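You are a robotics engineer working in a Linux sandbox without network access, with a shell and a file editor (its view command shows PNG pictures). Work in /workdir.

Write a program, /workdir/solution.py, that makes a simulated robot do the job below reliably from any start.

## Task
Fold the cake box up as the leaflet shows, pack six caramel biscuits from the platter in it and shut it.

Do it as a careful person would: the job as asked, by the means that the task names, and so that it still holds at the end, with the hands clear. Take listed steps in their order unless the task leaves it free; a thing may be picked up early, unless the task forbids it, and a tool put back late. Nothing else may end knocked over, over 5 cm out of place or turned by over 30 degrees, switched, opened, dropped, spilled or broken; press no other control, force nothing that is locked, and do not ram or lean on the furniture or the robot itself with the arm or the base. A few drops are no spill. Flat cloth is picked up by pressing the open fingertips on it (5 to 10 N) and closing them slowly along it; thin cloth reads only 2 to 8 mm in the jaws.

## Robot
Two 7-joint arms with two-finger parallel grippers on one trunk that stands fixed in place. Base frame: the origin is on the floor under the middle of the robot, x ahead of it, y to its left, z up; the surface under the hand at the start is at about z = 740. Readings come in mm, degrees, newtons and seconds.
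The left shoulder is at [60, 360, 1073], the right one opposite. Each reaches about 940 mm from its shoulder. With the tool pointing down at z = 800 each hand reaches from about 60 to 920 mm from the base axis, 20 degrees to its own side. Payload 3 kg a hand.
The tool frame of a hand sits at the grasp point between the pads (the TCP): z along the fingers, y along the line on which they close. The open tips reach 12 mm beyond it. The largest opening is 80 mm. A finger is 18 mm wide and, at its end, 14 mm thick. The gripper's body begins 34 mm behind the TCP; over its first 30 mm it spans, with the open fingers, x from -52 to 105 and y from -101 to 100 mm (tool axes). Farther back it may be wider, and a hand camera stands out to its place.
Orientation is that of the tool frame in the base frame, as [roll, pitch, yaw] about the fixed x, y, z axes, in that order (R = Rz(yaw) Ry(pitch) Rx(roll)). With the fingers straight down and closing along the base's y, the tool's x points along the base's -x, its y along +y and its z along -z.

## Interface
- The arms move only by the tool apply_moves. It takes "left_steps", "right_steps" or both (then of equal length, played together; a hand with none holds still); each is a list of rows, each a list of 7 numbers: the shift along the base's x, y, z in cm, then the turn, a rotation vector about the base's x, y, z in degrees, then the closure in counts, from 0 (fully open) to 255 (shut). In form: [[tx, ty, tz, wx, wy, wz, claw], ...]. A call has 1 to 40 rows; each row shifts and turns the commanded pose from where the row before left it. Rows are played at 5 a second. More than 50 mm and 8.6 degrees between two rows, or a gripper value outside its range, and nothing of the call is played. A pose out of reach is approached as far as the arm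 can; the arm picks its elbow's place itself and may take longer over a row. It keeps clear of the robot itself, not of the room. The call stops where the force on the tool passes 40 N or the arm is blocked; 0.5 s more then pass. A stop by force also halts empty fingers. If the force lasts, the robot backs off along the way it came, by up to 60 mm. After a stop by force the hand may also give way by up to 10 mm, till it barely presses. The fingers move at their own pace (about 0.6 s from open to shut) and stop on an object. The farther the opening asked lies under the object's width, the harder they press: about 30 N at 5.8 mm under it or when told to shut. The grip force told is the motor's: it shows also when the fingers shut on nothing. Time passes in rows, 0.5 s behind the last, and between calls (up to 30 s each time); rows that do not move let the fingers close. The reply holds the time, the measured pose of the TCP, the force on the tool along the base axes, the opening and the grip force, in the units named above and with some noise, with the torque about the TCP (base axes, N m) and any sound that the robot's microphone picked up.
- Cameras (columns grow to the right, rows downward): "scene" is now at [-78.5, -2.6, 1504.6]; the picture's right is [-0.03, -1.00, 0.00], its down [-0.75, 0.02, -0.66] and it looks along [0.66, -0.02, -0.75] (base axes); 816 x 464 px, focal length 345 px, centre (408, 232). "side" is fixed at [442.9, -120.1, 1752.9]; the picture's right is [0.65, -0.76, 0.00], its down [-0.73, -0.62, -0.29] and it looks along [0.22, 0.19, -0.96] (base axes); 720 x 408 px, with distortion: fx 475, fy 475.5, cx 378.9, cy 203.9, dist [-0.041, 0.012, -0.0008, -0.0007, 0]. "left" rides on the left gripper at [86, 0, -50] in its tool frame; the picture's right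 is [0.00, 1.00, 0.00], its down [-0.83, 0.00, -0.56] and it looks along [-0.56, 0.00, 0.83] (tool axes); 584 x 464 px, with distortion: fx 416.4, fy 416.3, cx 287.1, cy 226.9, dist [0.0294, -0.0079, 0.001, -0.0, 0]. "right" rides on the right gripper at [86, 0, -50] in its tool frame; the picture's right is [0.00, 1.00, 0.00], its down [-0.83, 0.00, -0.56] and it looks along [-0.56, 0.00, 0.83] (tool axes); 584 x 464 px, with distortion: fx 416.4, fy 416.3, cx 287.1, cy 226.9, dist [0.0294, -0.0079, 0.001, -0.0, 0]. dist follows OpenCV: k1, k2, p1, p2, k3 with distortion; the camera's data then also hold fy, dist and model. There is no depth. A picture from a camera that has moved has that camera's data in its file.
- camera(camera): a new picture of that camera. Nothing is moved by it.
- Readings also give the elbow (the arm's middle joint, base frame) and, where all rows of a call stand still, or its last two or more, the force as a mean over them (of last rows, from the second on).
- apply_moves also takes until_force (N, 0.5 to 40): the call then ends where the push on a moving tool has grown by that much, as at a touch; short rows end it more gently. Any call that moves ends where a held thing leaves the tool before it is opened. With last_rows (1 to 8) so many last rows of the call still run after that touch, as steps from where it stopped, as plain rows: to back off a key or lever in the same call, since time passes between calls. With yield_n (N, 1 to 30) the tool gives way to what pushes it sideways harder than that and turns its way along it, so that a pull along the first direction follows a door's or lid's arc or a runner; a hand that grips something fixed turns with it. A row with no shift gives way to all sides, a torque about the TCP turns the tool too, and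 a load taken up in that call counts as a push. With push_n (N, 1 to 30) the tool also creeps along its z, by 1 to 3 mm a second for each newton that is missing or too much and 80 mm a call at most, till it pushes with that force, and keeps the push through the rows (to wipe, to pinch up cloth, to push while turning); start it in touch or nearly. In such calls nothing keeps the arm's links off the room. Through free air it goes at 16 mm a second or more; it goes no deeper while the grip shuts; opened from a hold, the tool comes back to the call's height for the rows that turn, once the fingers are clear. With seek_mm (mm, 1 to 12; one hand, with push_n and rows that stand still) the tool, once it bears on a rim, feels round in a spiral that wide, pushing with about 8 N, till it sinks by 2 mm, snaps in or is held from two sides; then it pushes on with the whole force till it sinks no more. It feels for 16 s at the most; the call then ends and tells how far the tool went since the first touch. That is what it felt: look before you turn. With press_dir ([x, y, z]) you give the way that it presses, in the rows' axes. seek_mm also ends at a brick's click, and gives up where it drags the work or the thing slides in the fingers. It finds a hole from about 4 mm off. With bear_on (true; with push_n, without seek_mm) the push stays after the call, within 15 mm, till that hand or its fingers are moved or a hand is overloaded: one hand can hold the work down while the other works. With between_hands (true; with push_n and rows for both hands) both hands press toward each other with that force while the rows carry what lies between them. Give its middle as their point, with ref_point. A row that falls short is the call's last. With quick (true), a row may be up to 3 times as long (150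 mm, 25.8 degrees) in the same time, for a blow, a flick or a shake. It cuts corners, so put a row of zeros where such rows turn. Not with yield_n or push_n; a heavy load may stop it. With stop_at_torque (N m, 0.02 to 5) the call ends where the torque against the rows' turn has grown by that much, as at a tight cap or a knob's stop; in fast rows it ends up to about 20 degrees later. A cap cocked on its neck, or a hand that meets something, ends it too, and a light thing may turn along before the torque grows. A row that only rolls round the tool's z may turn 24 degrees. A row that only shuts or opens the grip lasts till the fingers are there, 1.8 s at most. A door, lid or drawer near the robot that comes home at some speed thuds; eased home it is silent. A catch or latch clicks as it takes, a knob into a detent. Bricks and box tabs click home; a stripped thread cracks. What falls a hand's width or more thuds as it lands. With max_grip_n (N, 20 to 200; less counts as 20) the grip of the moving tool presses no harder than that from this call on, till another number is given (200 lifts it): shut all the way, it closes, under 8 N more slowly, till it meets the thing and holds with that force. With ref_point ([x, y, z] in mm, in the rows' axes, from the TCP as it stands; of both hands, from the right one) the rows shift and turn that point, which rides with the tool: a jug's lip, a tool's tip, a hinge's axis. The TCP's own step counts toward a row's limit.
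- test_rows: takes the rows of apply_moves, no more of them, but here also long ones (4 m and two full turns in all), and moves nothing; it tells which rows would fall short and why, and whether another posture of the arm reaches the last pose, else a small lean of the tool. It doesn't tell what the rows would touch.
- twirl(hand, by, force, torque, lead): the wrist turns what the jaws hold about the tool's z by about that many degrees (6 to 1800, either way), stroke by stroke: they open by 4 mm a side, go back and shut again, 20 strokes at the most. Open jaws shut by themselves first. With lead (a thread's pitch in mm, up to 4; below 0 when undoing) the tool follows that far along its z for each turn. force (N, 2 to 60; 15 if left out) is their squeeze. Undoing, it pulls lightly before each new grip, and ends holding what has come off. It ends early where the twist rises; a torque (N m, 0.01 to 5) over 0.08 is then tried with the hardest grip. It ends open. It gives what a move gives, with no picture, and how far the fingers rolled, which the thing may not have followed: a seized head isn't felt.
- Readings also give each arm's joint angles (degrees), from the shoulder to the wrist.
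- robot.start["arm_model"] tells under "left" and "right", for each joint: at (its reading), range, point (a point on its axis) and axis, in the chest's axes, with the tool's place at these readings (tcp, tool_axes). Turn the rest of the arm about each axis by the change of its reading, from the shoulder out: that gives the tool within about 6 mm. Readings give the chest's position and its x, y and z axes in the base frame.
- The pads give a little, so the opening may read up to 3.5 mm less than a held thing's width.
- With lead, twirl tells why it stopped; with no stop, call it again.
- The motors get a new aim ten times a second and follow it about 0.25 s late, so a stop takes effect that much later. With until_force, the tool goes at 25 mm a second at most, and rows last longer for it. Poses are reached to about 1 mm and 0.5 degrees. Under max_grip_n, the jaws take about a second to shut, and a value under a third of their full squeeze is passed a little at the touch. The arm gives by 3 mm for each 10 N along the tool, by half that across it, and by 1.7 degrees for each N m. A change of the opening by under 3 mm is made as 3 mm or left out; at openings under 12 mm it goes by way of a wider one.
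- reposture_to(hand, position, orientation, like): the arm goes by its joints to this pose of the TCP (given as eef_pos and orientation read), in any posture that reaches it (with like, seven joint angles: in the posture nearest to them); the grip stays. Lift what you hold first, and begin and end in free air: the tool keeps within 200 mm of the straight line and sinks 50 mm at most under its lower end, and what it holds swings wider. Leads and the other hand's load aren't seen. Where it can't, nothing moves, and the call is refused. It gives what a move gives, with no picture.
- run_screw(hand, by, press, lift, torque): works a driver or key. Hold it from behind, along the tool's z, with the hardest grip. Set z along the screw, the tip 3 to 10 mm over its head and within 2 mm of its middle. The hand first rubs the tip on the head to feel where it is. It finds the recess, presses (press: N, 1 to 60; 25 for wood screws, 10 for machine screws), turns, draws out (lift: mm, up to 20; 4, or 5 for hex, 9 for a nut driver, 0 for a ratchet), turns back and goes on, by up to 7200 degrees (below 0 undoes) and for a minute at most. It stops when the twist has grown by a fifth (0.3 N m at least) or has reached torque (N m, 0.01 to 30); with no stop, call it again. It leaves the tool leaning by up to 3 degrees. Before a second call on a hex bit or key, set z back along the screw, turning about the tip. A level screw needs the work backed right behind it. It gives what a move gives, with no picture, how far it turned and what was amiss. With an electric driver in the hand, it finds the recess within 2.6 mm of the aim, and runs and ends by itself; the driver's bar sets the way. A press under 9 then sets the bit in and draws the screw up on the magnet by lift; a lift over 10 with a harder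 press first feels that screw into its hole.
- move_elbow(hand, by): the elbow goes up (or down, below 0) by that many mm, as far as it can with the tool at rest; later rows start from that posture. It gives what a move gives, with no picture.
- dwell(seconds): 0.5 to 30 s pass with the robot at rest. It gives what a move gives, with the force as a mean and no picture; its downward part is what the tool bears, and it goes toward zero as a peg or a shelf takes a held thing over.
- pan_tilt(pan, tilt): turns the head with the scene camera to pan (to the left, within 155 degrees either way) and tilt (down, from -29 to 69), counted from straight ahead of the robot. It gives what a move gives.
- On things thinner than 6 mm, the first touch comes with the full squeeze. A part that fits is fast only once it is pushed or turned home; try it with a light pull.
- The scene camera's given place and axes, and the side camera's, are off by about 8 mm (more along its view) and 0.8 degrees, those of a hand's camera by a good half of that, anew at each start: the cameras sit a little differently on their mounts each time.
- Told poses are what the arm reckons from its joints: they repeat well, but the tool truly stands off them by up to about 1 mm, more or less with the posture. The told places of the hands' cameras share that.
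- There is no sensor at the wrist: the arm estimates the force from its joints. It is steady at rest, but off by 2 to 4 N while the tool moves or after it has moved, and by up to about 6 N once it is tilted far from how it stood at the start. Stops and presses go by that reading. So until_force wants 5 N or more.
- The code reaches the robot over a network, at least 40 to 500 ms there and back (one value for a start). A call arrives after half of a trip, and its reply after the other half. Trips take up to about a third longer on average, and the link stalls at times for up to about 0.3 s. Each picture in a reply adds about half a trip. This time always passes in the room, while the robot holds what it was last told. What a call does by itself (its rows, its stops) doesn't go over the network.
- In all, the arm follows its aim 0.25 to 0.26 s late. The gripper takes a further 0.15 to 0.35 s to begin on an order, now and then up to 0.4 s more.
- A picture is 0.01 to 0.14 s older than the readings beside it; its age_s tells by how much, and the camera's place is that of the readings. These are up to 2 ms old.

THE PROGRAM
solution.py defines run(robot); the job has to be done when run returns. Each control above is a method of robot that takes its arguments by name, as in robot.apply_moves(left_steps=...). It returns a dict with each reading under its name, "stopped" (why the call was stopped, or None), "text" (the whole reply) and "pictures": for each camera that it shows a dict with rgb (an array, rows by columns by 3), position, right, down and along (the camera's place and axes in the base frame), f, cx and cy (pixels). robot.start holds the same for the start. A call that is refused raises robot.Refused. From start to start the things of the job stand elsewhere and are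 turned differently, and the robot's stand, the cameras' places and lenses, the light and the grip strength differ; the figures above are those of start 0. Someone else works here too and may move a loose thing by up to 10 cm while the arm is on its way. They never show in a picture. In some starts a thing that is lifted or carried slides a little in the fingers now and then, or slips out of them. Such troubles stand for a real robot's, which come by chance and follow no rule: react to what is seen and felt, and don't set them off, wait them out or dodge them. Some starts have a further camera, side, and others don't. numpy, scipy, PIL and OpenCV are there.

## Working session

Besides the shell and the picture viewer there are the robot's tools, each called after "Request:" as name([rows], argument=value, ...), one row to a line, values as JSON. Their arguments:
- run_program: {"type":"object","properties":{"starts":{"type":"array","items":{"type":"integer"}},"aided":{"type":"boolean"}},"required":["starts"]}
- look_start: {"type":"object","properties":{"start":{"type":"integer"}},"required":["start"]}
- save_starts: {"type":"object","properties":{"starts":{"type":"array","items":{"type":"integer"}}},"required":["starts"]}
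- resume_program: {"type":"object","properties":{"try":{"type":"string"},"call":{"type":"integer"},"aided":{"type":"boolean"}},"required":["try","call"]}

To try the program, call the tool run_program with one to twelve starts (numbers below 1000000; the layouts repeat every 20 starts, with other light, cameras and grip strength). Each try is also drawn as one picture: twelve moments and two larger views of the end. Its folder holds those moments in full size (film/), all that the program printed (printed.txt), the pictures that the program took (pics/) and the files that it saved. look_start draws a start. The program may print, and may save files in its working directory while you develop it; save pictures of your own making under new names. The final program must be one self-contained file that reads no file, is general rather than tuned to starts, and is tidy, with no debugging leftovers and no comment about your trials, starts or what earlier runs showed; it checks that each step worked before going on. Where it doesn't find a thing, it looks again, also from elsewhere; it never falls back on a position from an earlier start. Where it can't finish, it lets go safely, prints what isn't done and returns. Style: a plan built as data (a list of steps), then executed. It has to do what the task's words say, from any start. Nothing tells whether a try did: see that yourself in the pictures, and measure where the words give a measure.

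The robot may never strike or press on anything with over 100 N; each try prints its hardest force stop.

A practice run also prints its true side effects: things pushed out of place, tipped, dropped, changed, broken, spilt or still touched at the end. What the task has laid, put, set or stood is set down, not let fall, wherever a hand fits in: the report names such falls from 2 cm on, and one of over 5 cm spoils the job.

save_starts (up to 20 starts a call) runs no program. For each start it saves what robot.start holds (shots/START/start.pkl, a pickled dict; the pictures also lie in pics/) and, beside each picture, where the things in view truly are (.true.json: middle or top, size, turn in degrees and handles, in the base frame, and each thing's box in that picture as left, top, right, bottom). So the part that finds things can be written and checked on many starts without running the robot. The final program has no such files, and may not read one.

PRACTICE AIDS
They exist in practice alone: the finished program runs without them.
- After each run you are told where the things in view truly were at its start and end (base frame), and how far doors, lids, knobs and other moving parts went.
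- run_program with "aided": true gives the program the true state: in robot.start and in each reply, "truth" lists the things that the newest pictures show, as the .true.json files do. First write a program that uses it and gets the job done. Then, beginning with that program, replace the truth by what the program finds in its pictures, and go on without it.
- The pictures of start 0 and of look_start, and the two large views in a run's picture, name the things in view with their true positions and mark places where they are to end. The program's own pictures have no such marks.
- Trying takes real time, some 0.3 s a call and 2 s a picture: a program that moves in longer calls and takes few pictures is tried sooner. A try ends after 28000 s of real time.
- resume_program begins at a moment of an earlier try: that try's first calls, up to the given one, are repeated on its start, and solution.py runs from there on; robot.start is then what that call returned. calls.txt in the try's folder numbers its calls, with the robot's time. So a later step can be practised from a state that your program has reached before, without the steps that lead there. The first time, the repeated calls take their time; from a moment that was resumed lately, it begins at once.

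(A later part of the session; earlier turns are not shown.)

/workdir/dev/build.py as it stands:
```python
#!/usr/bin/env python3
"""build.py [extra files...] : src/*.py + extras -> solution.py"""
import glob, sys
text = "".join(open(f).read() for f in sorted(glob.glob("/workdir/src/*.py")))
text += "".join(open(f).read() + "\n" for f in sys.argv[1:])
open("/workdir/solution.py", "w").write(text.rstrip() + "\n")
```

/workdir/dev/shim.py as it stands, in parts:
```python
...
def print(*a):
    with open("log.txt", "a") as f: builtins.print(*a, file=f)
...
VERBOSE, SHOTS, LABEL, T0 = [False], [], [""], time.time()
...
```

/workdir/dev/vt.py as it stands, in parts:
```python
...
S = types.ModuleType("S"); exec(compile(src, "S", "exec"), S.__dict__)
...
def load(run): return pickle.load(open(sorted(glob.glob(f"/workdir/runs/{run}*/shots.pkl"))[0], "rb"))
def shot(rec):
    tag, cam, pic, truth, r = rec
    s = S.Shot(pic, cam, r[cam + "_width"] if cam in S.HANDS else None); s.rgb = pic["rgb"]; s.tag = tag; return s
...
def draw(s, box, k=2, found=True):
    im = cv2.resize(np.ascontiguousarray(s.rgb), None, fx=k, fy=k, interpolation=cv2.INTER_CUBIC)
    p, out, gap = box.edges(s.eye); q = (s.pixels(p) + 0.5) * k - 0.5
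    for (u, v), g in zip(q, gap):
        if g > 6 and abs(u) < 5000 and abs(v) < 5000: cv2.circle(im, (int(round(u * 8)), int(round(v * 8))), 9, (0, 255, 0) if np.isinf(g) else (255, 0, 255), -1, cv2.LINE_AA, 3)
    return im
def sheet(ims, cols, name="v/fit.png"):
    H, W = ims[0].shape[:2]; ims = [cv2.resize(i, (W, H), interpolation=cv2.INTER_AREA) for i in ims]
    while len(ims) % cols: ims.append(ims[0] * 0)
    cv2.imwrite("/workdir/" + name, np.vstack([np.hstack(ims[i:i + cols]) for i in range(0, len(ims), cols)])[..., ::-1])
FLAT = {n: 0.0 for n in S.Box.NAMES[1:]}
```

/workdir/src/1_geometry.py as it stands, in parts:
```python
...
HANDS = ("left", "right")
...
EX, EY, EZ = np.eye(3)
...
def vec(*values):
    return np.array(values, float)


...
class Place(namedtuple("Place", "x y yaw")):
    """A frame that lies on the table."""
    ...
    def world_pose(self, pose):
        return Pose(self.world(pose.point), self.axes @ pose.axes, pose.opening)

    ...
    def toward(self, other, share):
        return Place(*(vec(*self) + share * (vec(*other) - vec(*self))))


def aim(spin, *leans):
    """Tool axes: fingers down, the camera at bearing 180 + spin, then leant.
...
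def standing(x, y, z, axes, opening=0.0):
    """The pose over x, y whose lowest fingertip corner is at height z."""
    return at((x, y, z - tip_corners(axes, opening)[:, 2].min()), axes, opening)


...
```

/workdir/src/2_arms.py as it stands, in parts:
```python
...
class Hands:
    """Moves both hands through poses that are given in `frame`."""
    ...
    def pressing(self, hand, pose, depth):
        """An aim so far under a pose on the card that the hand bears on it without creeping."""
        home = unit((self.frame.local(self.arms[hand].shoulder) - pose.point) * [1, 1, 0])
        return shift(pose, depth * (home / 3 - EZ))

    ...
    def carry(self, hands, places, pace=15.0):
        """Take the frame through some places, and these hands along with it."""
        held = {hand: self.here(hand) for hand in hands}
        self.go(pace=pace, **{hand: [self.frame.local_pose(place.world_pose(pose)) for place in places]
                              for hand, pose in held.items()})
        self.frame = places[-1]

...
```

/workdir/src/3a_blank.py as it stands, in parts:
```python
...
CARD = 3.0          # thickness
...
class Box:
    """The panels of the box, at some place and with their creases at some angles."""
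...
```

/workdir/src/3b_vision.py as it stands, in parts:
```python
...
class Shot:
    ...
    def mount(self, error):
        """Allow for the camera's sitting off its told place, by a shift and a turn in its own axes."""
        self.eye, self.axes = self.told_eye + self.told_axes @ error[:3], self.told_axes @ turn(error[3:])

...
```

View /workdir/runs/046_start6/film.png

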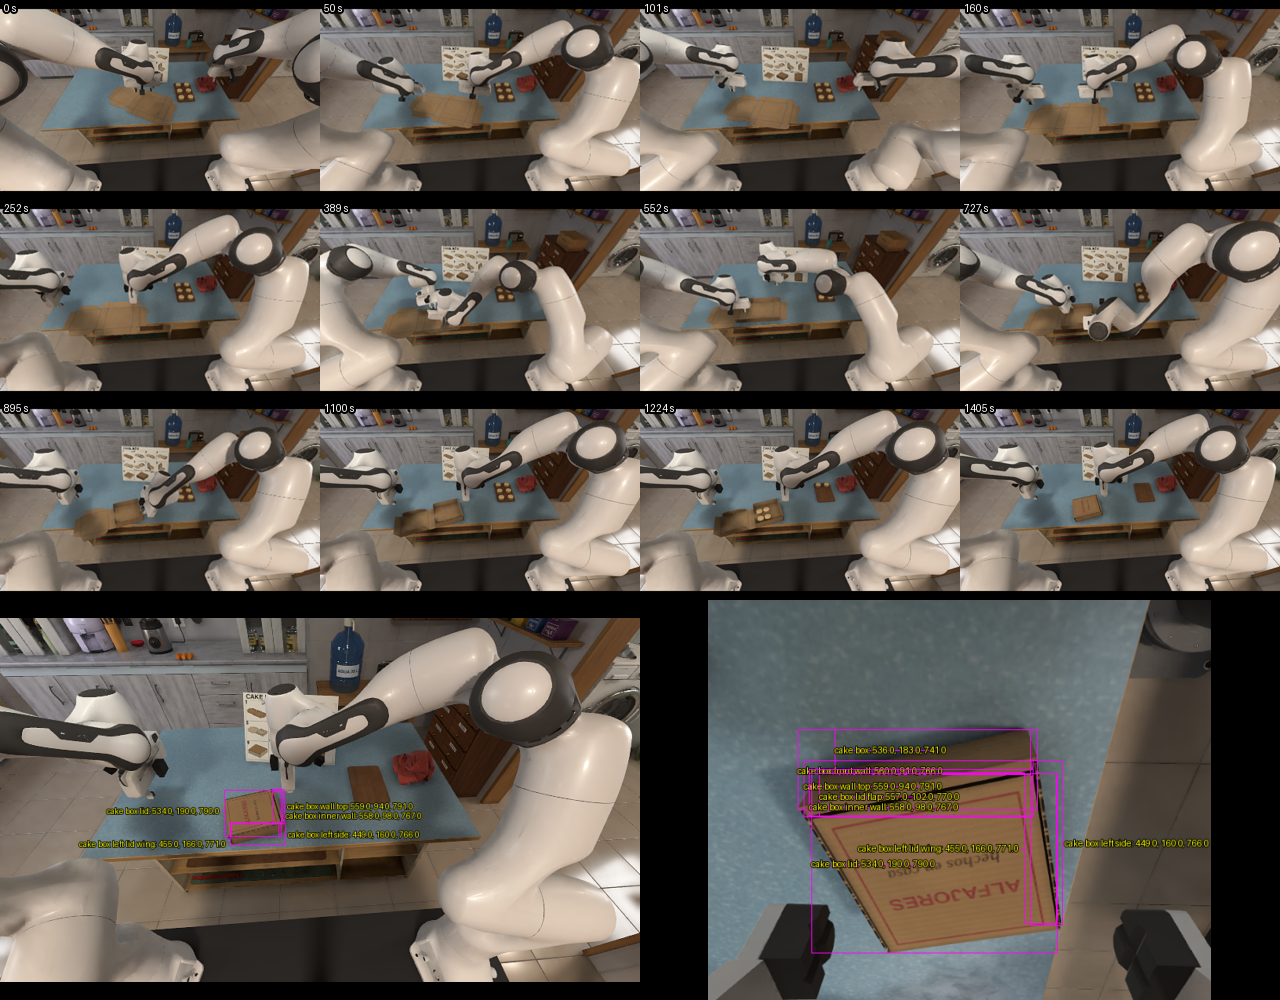

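```bash
cd /workdir; cat dev/vt.py; cat dev/sheet.py; ls runs/046_start6 runs/046_start6/film; grep -n "" runs/046_start6/calls.txt | sed -n 10,45p | cut -c1-200
```

```text
"""offline vision helpers"""
import sys, pickle, glob, time, numpy as np, cv2
sys.path.insert(0, "/workdir")
src = "".join(open(f).read() for f in sorted(glob.glob("/workdir/src/*.py")))
import types
S = types.ModuleType("S"); exec(compile(src, "S", "exec"), S.__dict__)
np.set_printoptions(precision=2, suppress=True, linewidth=200)
NAMES = {"left side": "near side", "right side": "far side", "left front ear": "near front ear", "right front ear": "far front ear",
         "left back ear": "near back ear", "right back ear": "far back ear", "front wall": "front wall", "wall top": "wall top", "inner wall": "inner wall",
         "back wall": "back wall", "lid": "lid", "lid flap": "tuck flap", "left lid wing": "near wing", "right lid wing": "far wing"}
def load(run): return pickle.load(open(sorted(glob.glob(f"/workdir/runs/{run}*/shots.pkl"))[0], "rb"))
def shot(rec):
    tag, cam, pic, truth, r = rec
    s = S.Shot(pic, cam, r[cam + "_width"] if cam in S.HANDS else None); s.rgb = pic["rgb"]; s.tag = tag; return s
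def truth(recs):
    place, folds, T = None, {}, {}
    for rec in recs:
        for t in rec[3] or []:
            n = t["name"].replace("cake box ", ""); T[n] = t
            if n in NAMES and "now" in t: folds[NAMES[n]] = t["now"]
            if n == "cake box": place = [*t["centre"][:2], t["yaw"]]
    if place is None: return None, folds
    # sharpen the place from the flat parts' centres and pivots
    A, B = [[0, 0]], [place[:2]]
    flat = lambda n: abs(folds.get(n, 9)) < 0.6
    for n, k, p, need in (("front wall", "pivot", (0, -94.6), []), ("back wall", "pivot", (0, 94.6), []), ("left side", "pivot", (-89.4, 0), []), ("right side", "pivot", (89.4, 0), []),
                          ("lid", "pivot", (0, 144.1), ["back wall"]), ("lid flap", "pivot", (0, 321.5), ["lid"]), ("wall top", "pivot", (0, -143.4), ["front wall"]), ("inner wall", "pivot", (0, -150.4), ["front wall"])):
        if n in T and k in T[n] and all(flat(m) for m in need) and T[n][k][2] < 744: A.append(p); B.append(T[n][k][:2])
    A, B = np.array(A, float), np.array(B, float)
    if len(A) > 2:
        a, b = A - A.mean(0), B - B.mean(0); yaw = np.arctan2((a[:, 0] * b[:, 1] - a[:, 1] * b[:, 0]).sum(), (a * b).sum())
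        R = np.array([[np.cos(yaw), -np.sin(yaw)], [np.sin(yaw), np.cos(yaw)]]); place = [*(B.mean(0) - R @ A.mean(0)), np.degrees(yaw)]
    return S.Place(*place), folds
def draw(s, box, k=2, found=True):
    im = cv2.resize(np.ascontiguousarray(s.rgb), None, fx=k, fy=k, interpolation=cv2.INTER_CUBIC)
    p, out, gap = box.edges(s.eye); q = (s.pixels(p) + 0.5) * k - 0.5
    for (u, v), g in zip(q, gap):
        if g > 6 and abs(u) < 5000 and abs(v) < 5000: cv2.circle(im, (int(round(u * 8)), int(round(v * 8))), 9, (0, 255, 0) if np.isinf(g) else (255, 0, 255), -1, cv2.LINE_AA, 3)
    return im
def sheet(ims, cols, name="v/fit.png"):
    H, W = ims[0].shape[:2]; ims = [cv2.resize(i, (W, H), interpolation=cv2.INTER_AREA) for i in ims]
    while len(ims) % cols: ims.append(ims[0] * 0)
    cv2.imwrite("/workdir/" + name, np.vstack([np.hstack(ims[i:i + cols]) for i in range(0, len(ims), cols)])[..., ::-1])
FLAT = {n: 0.0 for n in S.Box.NAMES[1:]}
import sys, pickle, glob, numpy as np, cv2
run=sorted(glob.glob('/workdir/runs/*'))[-1] if len(sys.argv)<2 or sys.argv[1]=='-' else sorted(glob.glob('/workdir/runs/'+sys.argv[1]+'*'))[0]
s=pickle.load(open(run+'/shots.pkl','rb'))
sel=eval(sys.argv[2]) if len(sys.argv)>2 else range(len(s))
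cols=int(sys.argv[3]) if len(sys.argv)>3 else 4
W=int(sys.argv[4]) if len(sys.argv)>4 else 400; H=int(W*464/584)
ims=[]
for k in sel:
    tag,cam,pic=s[k][:3]
    im=pic['rgb']
    if cam in('left','right') and pic['down'][2]>0: im=im[::-1,::-1]
    if cam=='scene': im=im[130:362,230:522]
    im=cv2.resize(np.ascontiguousarray(im),(W,H),interpolation=cv2.INTER_AREA if im.shape[1]>W else cv2.INTER_CUBIC)
    cv2.putText(im,f'{k} {cam} {tag}',(4,H-8),0,0.55,(255,255,0),2); ims.append(im)
while len(ims)%cols: ims.append(np.zeros_like(ims[0]))
cv2.imwrite('/workdir/v/sheet.png',np.vstack([np.hstack(ims[i:i+cols]) for i in range(0,len(ims),cols)])[...,::-1])
runs/046_start6:
calls.txt
film
film.png
log.txt
pics
printed.txt
shots.pkl
solution.py

runs/046_start6/film:
00_0s.png
01_50s.png
02_101s.png
03_160s.png
04_252s.png
05_389s.png
06_552s.png
07_727s.png
08_895s.png
09_1100s.png
10_1224s.png
11_1405s.png
10:10 23.9 s camera
11:11 24.3 s camera
12:12 27.2 s reposture_to
13:13 29.5 s apply_moves
14:14 33.1 s reposture_to
15:15 35.2 s apply_moves
16:16 35.4 s camera
17:17 35.8 s camera
18:18 37.6 s apply_moves
19:19 39.2 s apply_moves
20:20 45.0 s apply_moves
21:21 47.7 s apply_moves
22:22 50.4 s apply_moves
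23:23 54.7 s reposture_to
24:24 57.0 s apply_moves
25:25 60.0 s reposture_to
26:26 62.2 s apply_moves
27:27 65.5 s reposture_to
28:28 69.5 s reposture_to
29:29 69.7 s camera
30:30 70.1 s camera
31:31 73.2 s reposture_to
32:32 75.5 s apply_moves
33:33 79.2 s reposture_to
34:34 81.5 s apply_moves
35:35 81.7 s camera
36:36 82.1 s camera
37:37 84.1 s apply_moves
38:38 85.7 s apply_moves
39:39 88.2 s apply_moves
40:40 90.9 s apply_moves
41:41 93.9 s apply_moves
42:42 98.2 s reposture_to
43:43 100.6 s apply_moves
44:44 104.2 s reposture_to
45:45 106.3 s apply_moves
```

```bash
cd /workdir; cat > dev/x1.py <<'EOF'
def run(robot):
    VERBOSE[0] = True
    hands = Hands(robot)
    start, goal = Place(573.6, 10.7, -28.2), Place(465.5, 238, 0)
    hands.frame = start
    pins = {"left": standing(0, 260, CARD, aim(0, -12 * EX)), "right": standing(0, -150, CARD, aim(0, 12 * EX))}
    for hand in HANDS: hands.aims[hand] = start.world_pose(hands.pressing(hand, pins[hand], 3.5))
    try:
        for share in np.linspace(0, 1.08, 22)[1:]:
            hands.carry(HANDS, [start.toward(goal, share)], pace=8)
            print("      ", vec(*hands.readings["right_eef_pos"]), vec(*hands.readings["right_joint angles"]), hands.readings["right_gripper_force"])
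    except Trouble as t: print(t)
EOF
python3 dev/build.py dev/shim.py dev/x1.py; sed -n 17,22p runs/046_start6/calls.txt
```

```text
17 35.8 s camera
18 37.6 s apply_moves
19 39.2 s apply_moves
20 45.0 s apply_moves
21 47.7 s apply_moves
22 50.4 s apply_moves
```

Request:
resume_program(try="046_start6", call=19, aided=true)

```text
start 6: the program ran to its end; ended at 68 s after 21 calls; force stops 0; side effects: cake box front is still touched; cake box roll is still touched; cake box inner is still touched; cake box lid is still touched; picture: runs/047_start6/film.png
truly, at the start (base frame, mm): cake box middle [574.0, 10.0, 741.0], turned -28.0 degrees; caramel biscuit middle [700.0, -247.0, 758.0], turned -150.0 degrees; cake box inside top [574.0, 11.0, 743.0], turned -28.0 degrees; caramel biscuit middle [777.0, -324.0, 758.0], turned 90.0 degrees; caramel biscuit middle [622.0, -247.0, 758.0], turned -70.0 degrees; caramel biscuit middle [621.0, -323.0, 758.0], turned -110.0 degrees; caramel biscuit middle [778.0, -248.0, 758.0], turned 130.0 degrees; caramel biscuit middle [699.0, -323.0, 758.0], turned 170.0 degrees; cake box left side middle [473.0, 64.0, 741.0], turned to 0.0 degrees (shut 90.0, open 0.0); cake box left front ear middle [416.0, -43.0, 741.0], turned to -0.0 degrees (shut 90.0, open 0.0); cake box left back ear middle [529.0, 168.0, 741.0], turned to 0.0 degrees (shut 90.0, open 0.0); cake box front wall middle [517.0, -95.0, 741.0], turned to -0.0 degrees (shut 90.0, open 0.0); cake box back wall middle [630.0, 115.0, 741.0], turned to -0.0 degrees (shut 90.0, open 0.0); cake box wall top middle [504.0, -120.0, 741.0], turned to -0.0 degrees (shut 90.0, open 0.0); cake box inner wall middle [491.0, -144.0, 741.0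], turned to 0.0 degrees (shut 90.0, open 0.0); cake box right side middle [674.0, -44.0, 741.0], turned to 0.0 degrees (shut 90.0, open 0.0)
truly, at the end (base frame, mm): cake box middle [480.0, 244.0, 742.0], turned -3.0 degrees; caramel biscuit middle [700.0, -247.0, 758.0], turned -150.0 degrees; cake box inside top [480.0, 246.0, 743.0], turned -3.0 degrees; caramel biscuit middle [777.0, -324.0, 758.0], turned 90.0 degrees; caramel biscuit middle [622.0, -247.0, 758.0], turned -70.0 degrees; caramel biscuit middle [621.0, -323.0, 758.0], turned -110.0 degrees; caramel biscuit middle [778.0, -248.0, 758.0], turned 130.0 degrees; caramel biscuit middle [699.0, -323.0, 758.0], turned 170.0 degrees; cake box wall top middle [473.0, 97.0, 741.0], turned to 0.1 degrees (shut 90.0, open 0.0); cake box front wall middle [474.0, 125.0, 741.0], turned to -0.0 degrees (shut 90.0, open 0.0); cake box inner wall middle [471.0, 70.0, 742.0], turned to 0.0 degrees (shut 90.0, open 0.0); cake box lid middle [491.0, 477.0, 741.0], turned to 0.1 degrees (shut 90.0, open 0.0); cake box left lid wing middle [387.0, 486.0, 742.0], turned to 0.2 degrees (shut 90.0, open 0.0); cake box lid flap middle [497.0, 587.0, 742.0], turned to 0.1 degrees (shut 90.0, open 0.0); cake box left front ear middle [360.0, 130.0, 742.0], turned to 0.0 degrees (shut 90.0, open 0.0); cake box right front ear middle [588.0, 119.0, 742.0], turned to 0.0 degrees (shut 90.0, open 0.0)
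truly, parts that move: cake box left side turns from 90 (shut) to 0 (open) degrees: 0 at the start, 0 to 0 on the way, 0 at the end; cake box left front ear turns from 90 (shut) to 0 (open) degrees: -0 at the start, -0 to -0 on the way, 0 at the end; cake box left back ear turns from 90 (shut) to 0 (open) degrees: 0 at the start, 0 to 0 on the way, 0 at the end; cake box front wall turns from 90 (shut) to 0 (open) degrees: -0 at the start, -0 to -0 on the way, -0 at the end; cake box back wall turns from 90 (shut) to 0 (open) degrees: -0 at the start, -0 to -0 on the way, -0 at the end; cake box wall top turns from 90 (shut) to 0 (open) degrees: -0 at the start, -0.1 to 0.3 on the way, 0.1 at the end; cake box inner wall turns from 90 (shut) to 0 (open) degrees: 0 at the start, -0.1 to 0.1 on the way, 0 at the end; cake box right side turns from 90 (shut) to 0 (open) degrees: 0 at the start, 0 to 0 on the way, 0 at the end
```

```bash
cd /workdir; dev/L 220
```

```text
   [40] apply L[-16. 267.   5.] F[ 5. -3.  5.] w0.0 R[  -6. -144.    5.] F[ 2. -5. 11.] w0.0 
       [ 502.7 -114.3  756.9] [-19.1  42.1  41.3 127.  -35.2  33.   75.3] 24.0
   [42] apply L[-16. 268.   5.] F[ 5. -1.  5.] w0.0 R[  -6. -143.    5.] F[ 3. -4. 10.] w0.0 
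       [ 500.7 -103.9  756.9] [-17.9  42.6  41.5 126.2 -35.2  33.5  74.9] 22.8
   [43] apply L[-16. 268.   5.] F[ 6. -2.  7.] w0.0 R[  -5. -143.    5.] F[ 3. -2. 12.] w0.0 
       [498.6 -93.9 756.9] [-16.6  43.   41.5 125.4 -35.3  34.2  74.8] 23.3
   [44] apply L[-16. 267.   5.] F[ 5. -2.  6.] w0.0 R[  -5. -143.    5.] F[ 3. -5. 13.] w0.0 
       [496.6 -84.2 756.7] [-15.5  43.4  41.7 124.8 -35.4  34.6  74.5] 23.7
   [46] apply L[-15. 268.   5.] F[ 5. -1.  6.] w0.0 R[  -5. -143.    5.] F[ 3. -5. 12.] w0.0 
       [494.2 -73.4 756.8] [-14.1  43.9  41.7 124.  -35.8  35.1  74.3] 23.0
   [47] apply L[-15. 268.   5.] F[ 5. -3.  6.] w0.0 R[  -5. -142.    5.] F[ 4. -4. 14.] w0.0 
       [492.7 -63.  756.9] [-13.   44.6  42.  122.7 -35.6  36.3  73.4] 23.4
   [48] apply L[-15. 269.   5.] F[ 4. -1.  7.] w0.0 R[  -5. -142.    5.] F[ 4. -5. 13.] w0.0 
       [490.  -52.1 756.8] [-12.6  45.7  42.9 121.8 -36.9  37.1  73.8] 23.0
   [50] apply L[-15. 269.   5.] F[ 4. -2.  6.] w0.0 R[  -5. -141.    5.] F[ 2. -5. 14.] w0.0 
       [488.2 -41.  756.7] [-11.   46.2  42.8 120.7 -36.9  37.9  73.7] 23.4
   [51] apply L[-15. 269.   5.] F[ 4. -3.  8.] w0.0 R[  -5. -141.    5.] F[ 4. -6. 13.] w0.0 
       [486.7 -30.7 756.8] [ -9.7  46.8  42.9 119.6 -37.   38.5  73.3] 23.3
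   [52] apply L[-14. 269.   5.] F[ 5. -1.  7.] w0.0 R[  -4. -141.    5.] F[ 5. -5. 12.] w0.0 
       [485.4 -20.3 757.1] [ -8.6  47.5  43.  118.5 -37.   39.   72.7] 23.4
   [54] apply L[-14. 270.   5.] F[ 4. -2.  7.] w0.0 R[  -4. -141.    5.] F[ 5. -6. 12.] w0.0 
       [483.   -9.  756.8] [ -6.8  48.   42.9 117.1 -37.1  40.3  72.5] 23.3
   [55] apply L[-14. 270.   5.] F[ 5. -2.  8.] w0.0 R[  -4. -141.    5.] F[ 2. -7. 12.] w0.0 
       [481.3   1.8 756.8] [ -5.5  48.7  43.  115.7 -37.1  41.1  71.7] 23.2
   [56] apply L[-14. 269.   5.] F[ 6. -1.  9.] w0.0 R[  -3. -141.    5.] F[ 4. -7. 13.] w0.0 
       [479.8  12.6 756.7] [ -4.2  49.5  43.1 114.4 -37.   41.9  71.1] 23.3
   [58] apply L[-14. 270.   5.] F[ 6. -4.  8.] w0.0 R[  -3. -141.    5.] F[ 3. -6. 14.] w0.0 
       [477.7  24.2 756.9] [ -3.4  50.7  43.9 112.9 -38.5  43.2  71.4] 24.1
   [60] apply L[-13. 270.   5.] F[ 4. -2. 10.] w0.0 R[  -3. -141.    5.] F[ 3. -6. 14.] w0.0 
       [475.7  34.9 756.8] [ -2.2  51.5  43.9 111.6 -38.5  43.7  70.8] 23.1
   [61] apply L[-13. 270.   5.] F[ 5. -4.  9.] w0.0 R[  -2. -141.    5.] F[ 2. -6. 15.] w0.0 
       [474.4  46.2 756.9] [ -0.7  52.3  44.  109.9 -38.4  44.6  70.1] 23.2
   [62] apply L[-12. 270.   5.] F[ 4. -1.  9.] w0.0 R[  -2. -141.    5.] F[ 3. -8. 14.] w0.0 
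       [472.7  57.5 757. ] [  0.9  53.   43.9 108.3 -38.5  45.6  69.5] 23.6
   [64] apply L[-12. 270.   5.] F[ 4. -3. 10.] w0.0 R[  -2. -141.    5.] F[ 2. -9. 16.] w0.0 
       [471.   69.  756.9] [  2.4  53.8  43.9 106.6 -38.4  46.6  68.8] 23.7
   [65] apply L[-11. 271.   5.] F[ 4. -1.  9.] w0.0 R[  -2. -141.    5.] F[ 2. -9. 15.] w0.0 
       [469.1  80.4 756.9] [  4.   54.7  43.9 104.7 -38.4  47.7  68. ] 23.9
   [66] apply L[-11. 271.   5.] F[ 4. -2.  9.] w0.0 R[  -1. -141.    5.] F[ 2. -9. 16.] w0.0 
       [467.4  92.1 756.9] [  5.6  55.6  43.8 102.8 -38.3  48.8  67.2] 23.3
   [67] apply L[-11. 271.   5.] F[ 5. -2.  9.] w0.0 R[  -1. -140.    5.] F[ 4. -8. 14.] w0.0 
       [465.4 104.1 756.9] [  7.2  56.4  43.8 100.8 -38.3  49.7  66.5] 23.6
```

```bash
cd /workdir; cat > dev/t8.py <<'EOF'
from vt import *
R = load("046_start6"); A = load("046_start0")
for i in range(109, 120): print(i, R[i][0], R[i][1], R[i][4]["right_eef_pos"], [t["centre"] for t in R[i][3] if "biscuit" in t["name"] and t["centre"][2] > 756])
ims = []
for i in (113, 114):
    ims.append(cv2.resize(R[i][2]["rgb"], (730, 464)))
for i in (63, 64):
    s = shot(A[i]); s.mount(np.array({'left': [-0.68, 1.3, -0.13, -0.79, 0.7, -0.19], 'right': [-5.15, -1.34, 0.05, -0.39, -0.11, -0.61]}[s.camera]))
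    box = S.Box((466.4, 236.3, 1.5), {**FLAT, "front wall": 90, "wall top": 88, "inner wall": 26, "near side": 91, "far side": 91, **{n: 88 for n in FLAT if n.endswith("ear") }})
    ims.append(cv2.resize(draw(s, box), (730, 580)))
ims = [cv2.resize(i, (640, 480), interpolation=cv2.INTER_AREA) for i in ims]
sheet(ims, 2)
EOF
cd dev; python3 t8.py
```

```text
109 pack biscuit 4 scene [476.7, 28.6, 959.9] [[777.0, -324.0, 758.0], [778.0, -248.0, 758.0], [622.0, -247.0, 758.0]]
110 pack biscuit 4 right [622.0, -247.1, 818.2] [[777.0, -324.0, 758.0], [778.0, -248.0, 758.0], [622.0, -247.0, 758.0]]
111 pack biscuit 4 left [476.9, 28.4, 959.9] [[778.0, -248.0, 758.0], [777.0, -324.0, 758.0]]
112 pack biscuit 4 right [476.9, 28.4, 959.9] [[778.0, -248.0, 758.0], [777.0, -324.0, 758.0]]
113 pack biscuit 5 scene [476.9, 28.4, 959.9] [[778.0, -248.0, 758.0], [777.0, -324.0, 758.0]]
114 pack biscuit 5 right [777.6, -249.1, 816.5] [[720.0, -293.0, 758.0], [777.0, -324.0, 758.0]]
115 pack biscuit 5 left [476.5, 28.7, 960.2] [[710.0, -301.0, 758.0], [777.0, -324.0, 758.0]]
116 pack biscuit 5 right [476.5, 28.7, 960.2] [[710.0, -301.0, 758.0], [777.0, -324.0, 758.0]]
117 pack biscuit 5 scene [476.5, 28.7, 960.2] [[710.0, -301.0, 758.0], [777.0, -324.0, 758.0]]
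118 pack biscuit 5 right [708.3, -299.4, 817.9] [[710.0, -301.0, 758.0], [777.0, -324.0, 758.0]]
119 pack biscuit 5 left [476.7, 28.3, 959.7] [[777.0, -324.0, 758.0]]
```

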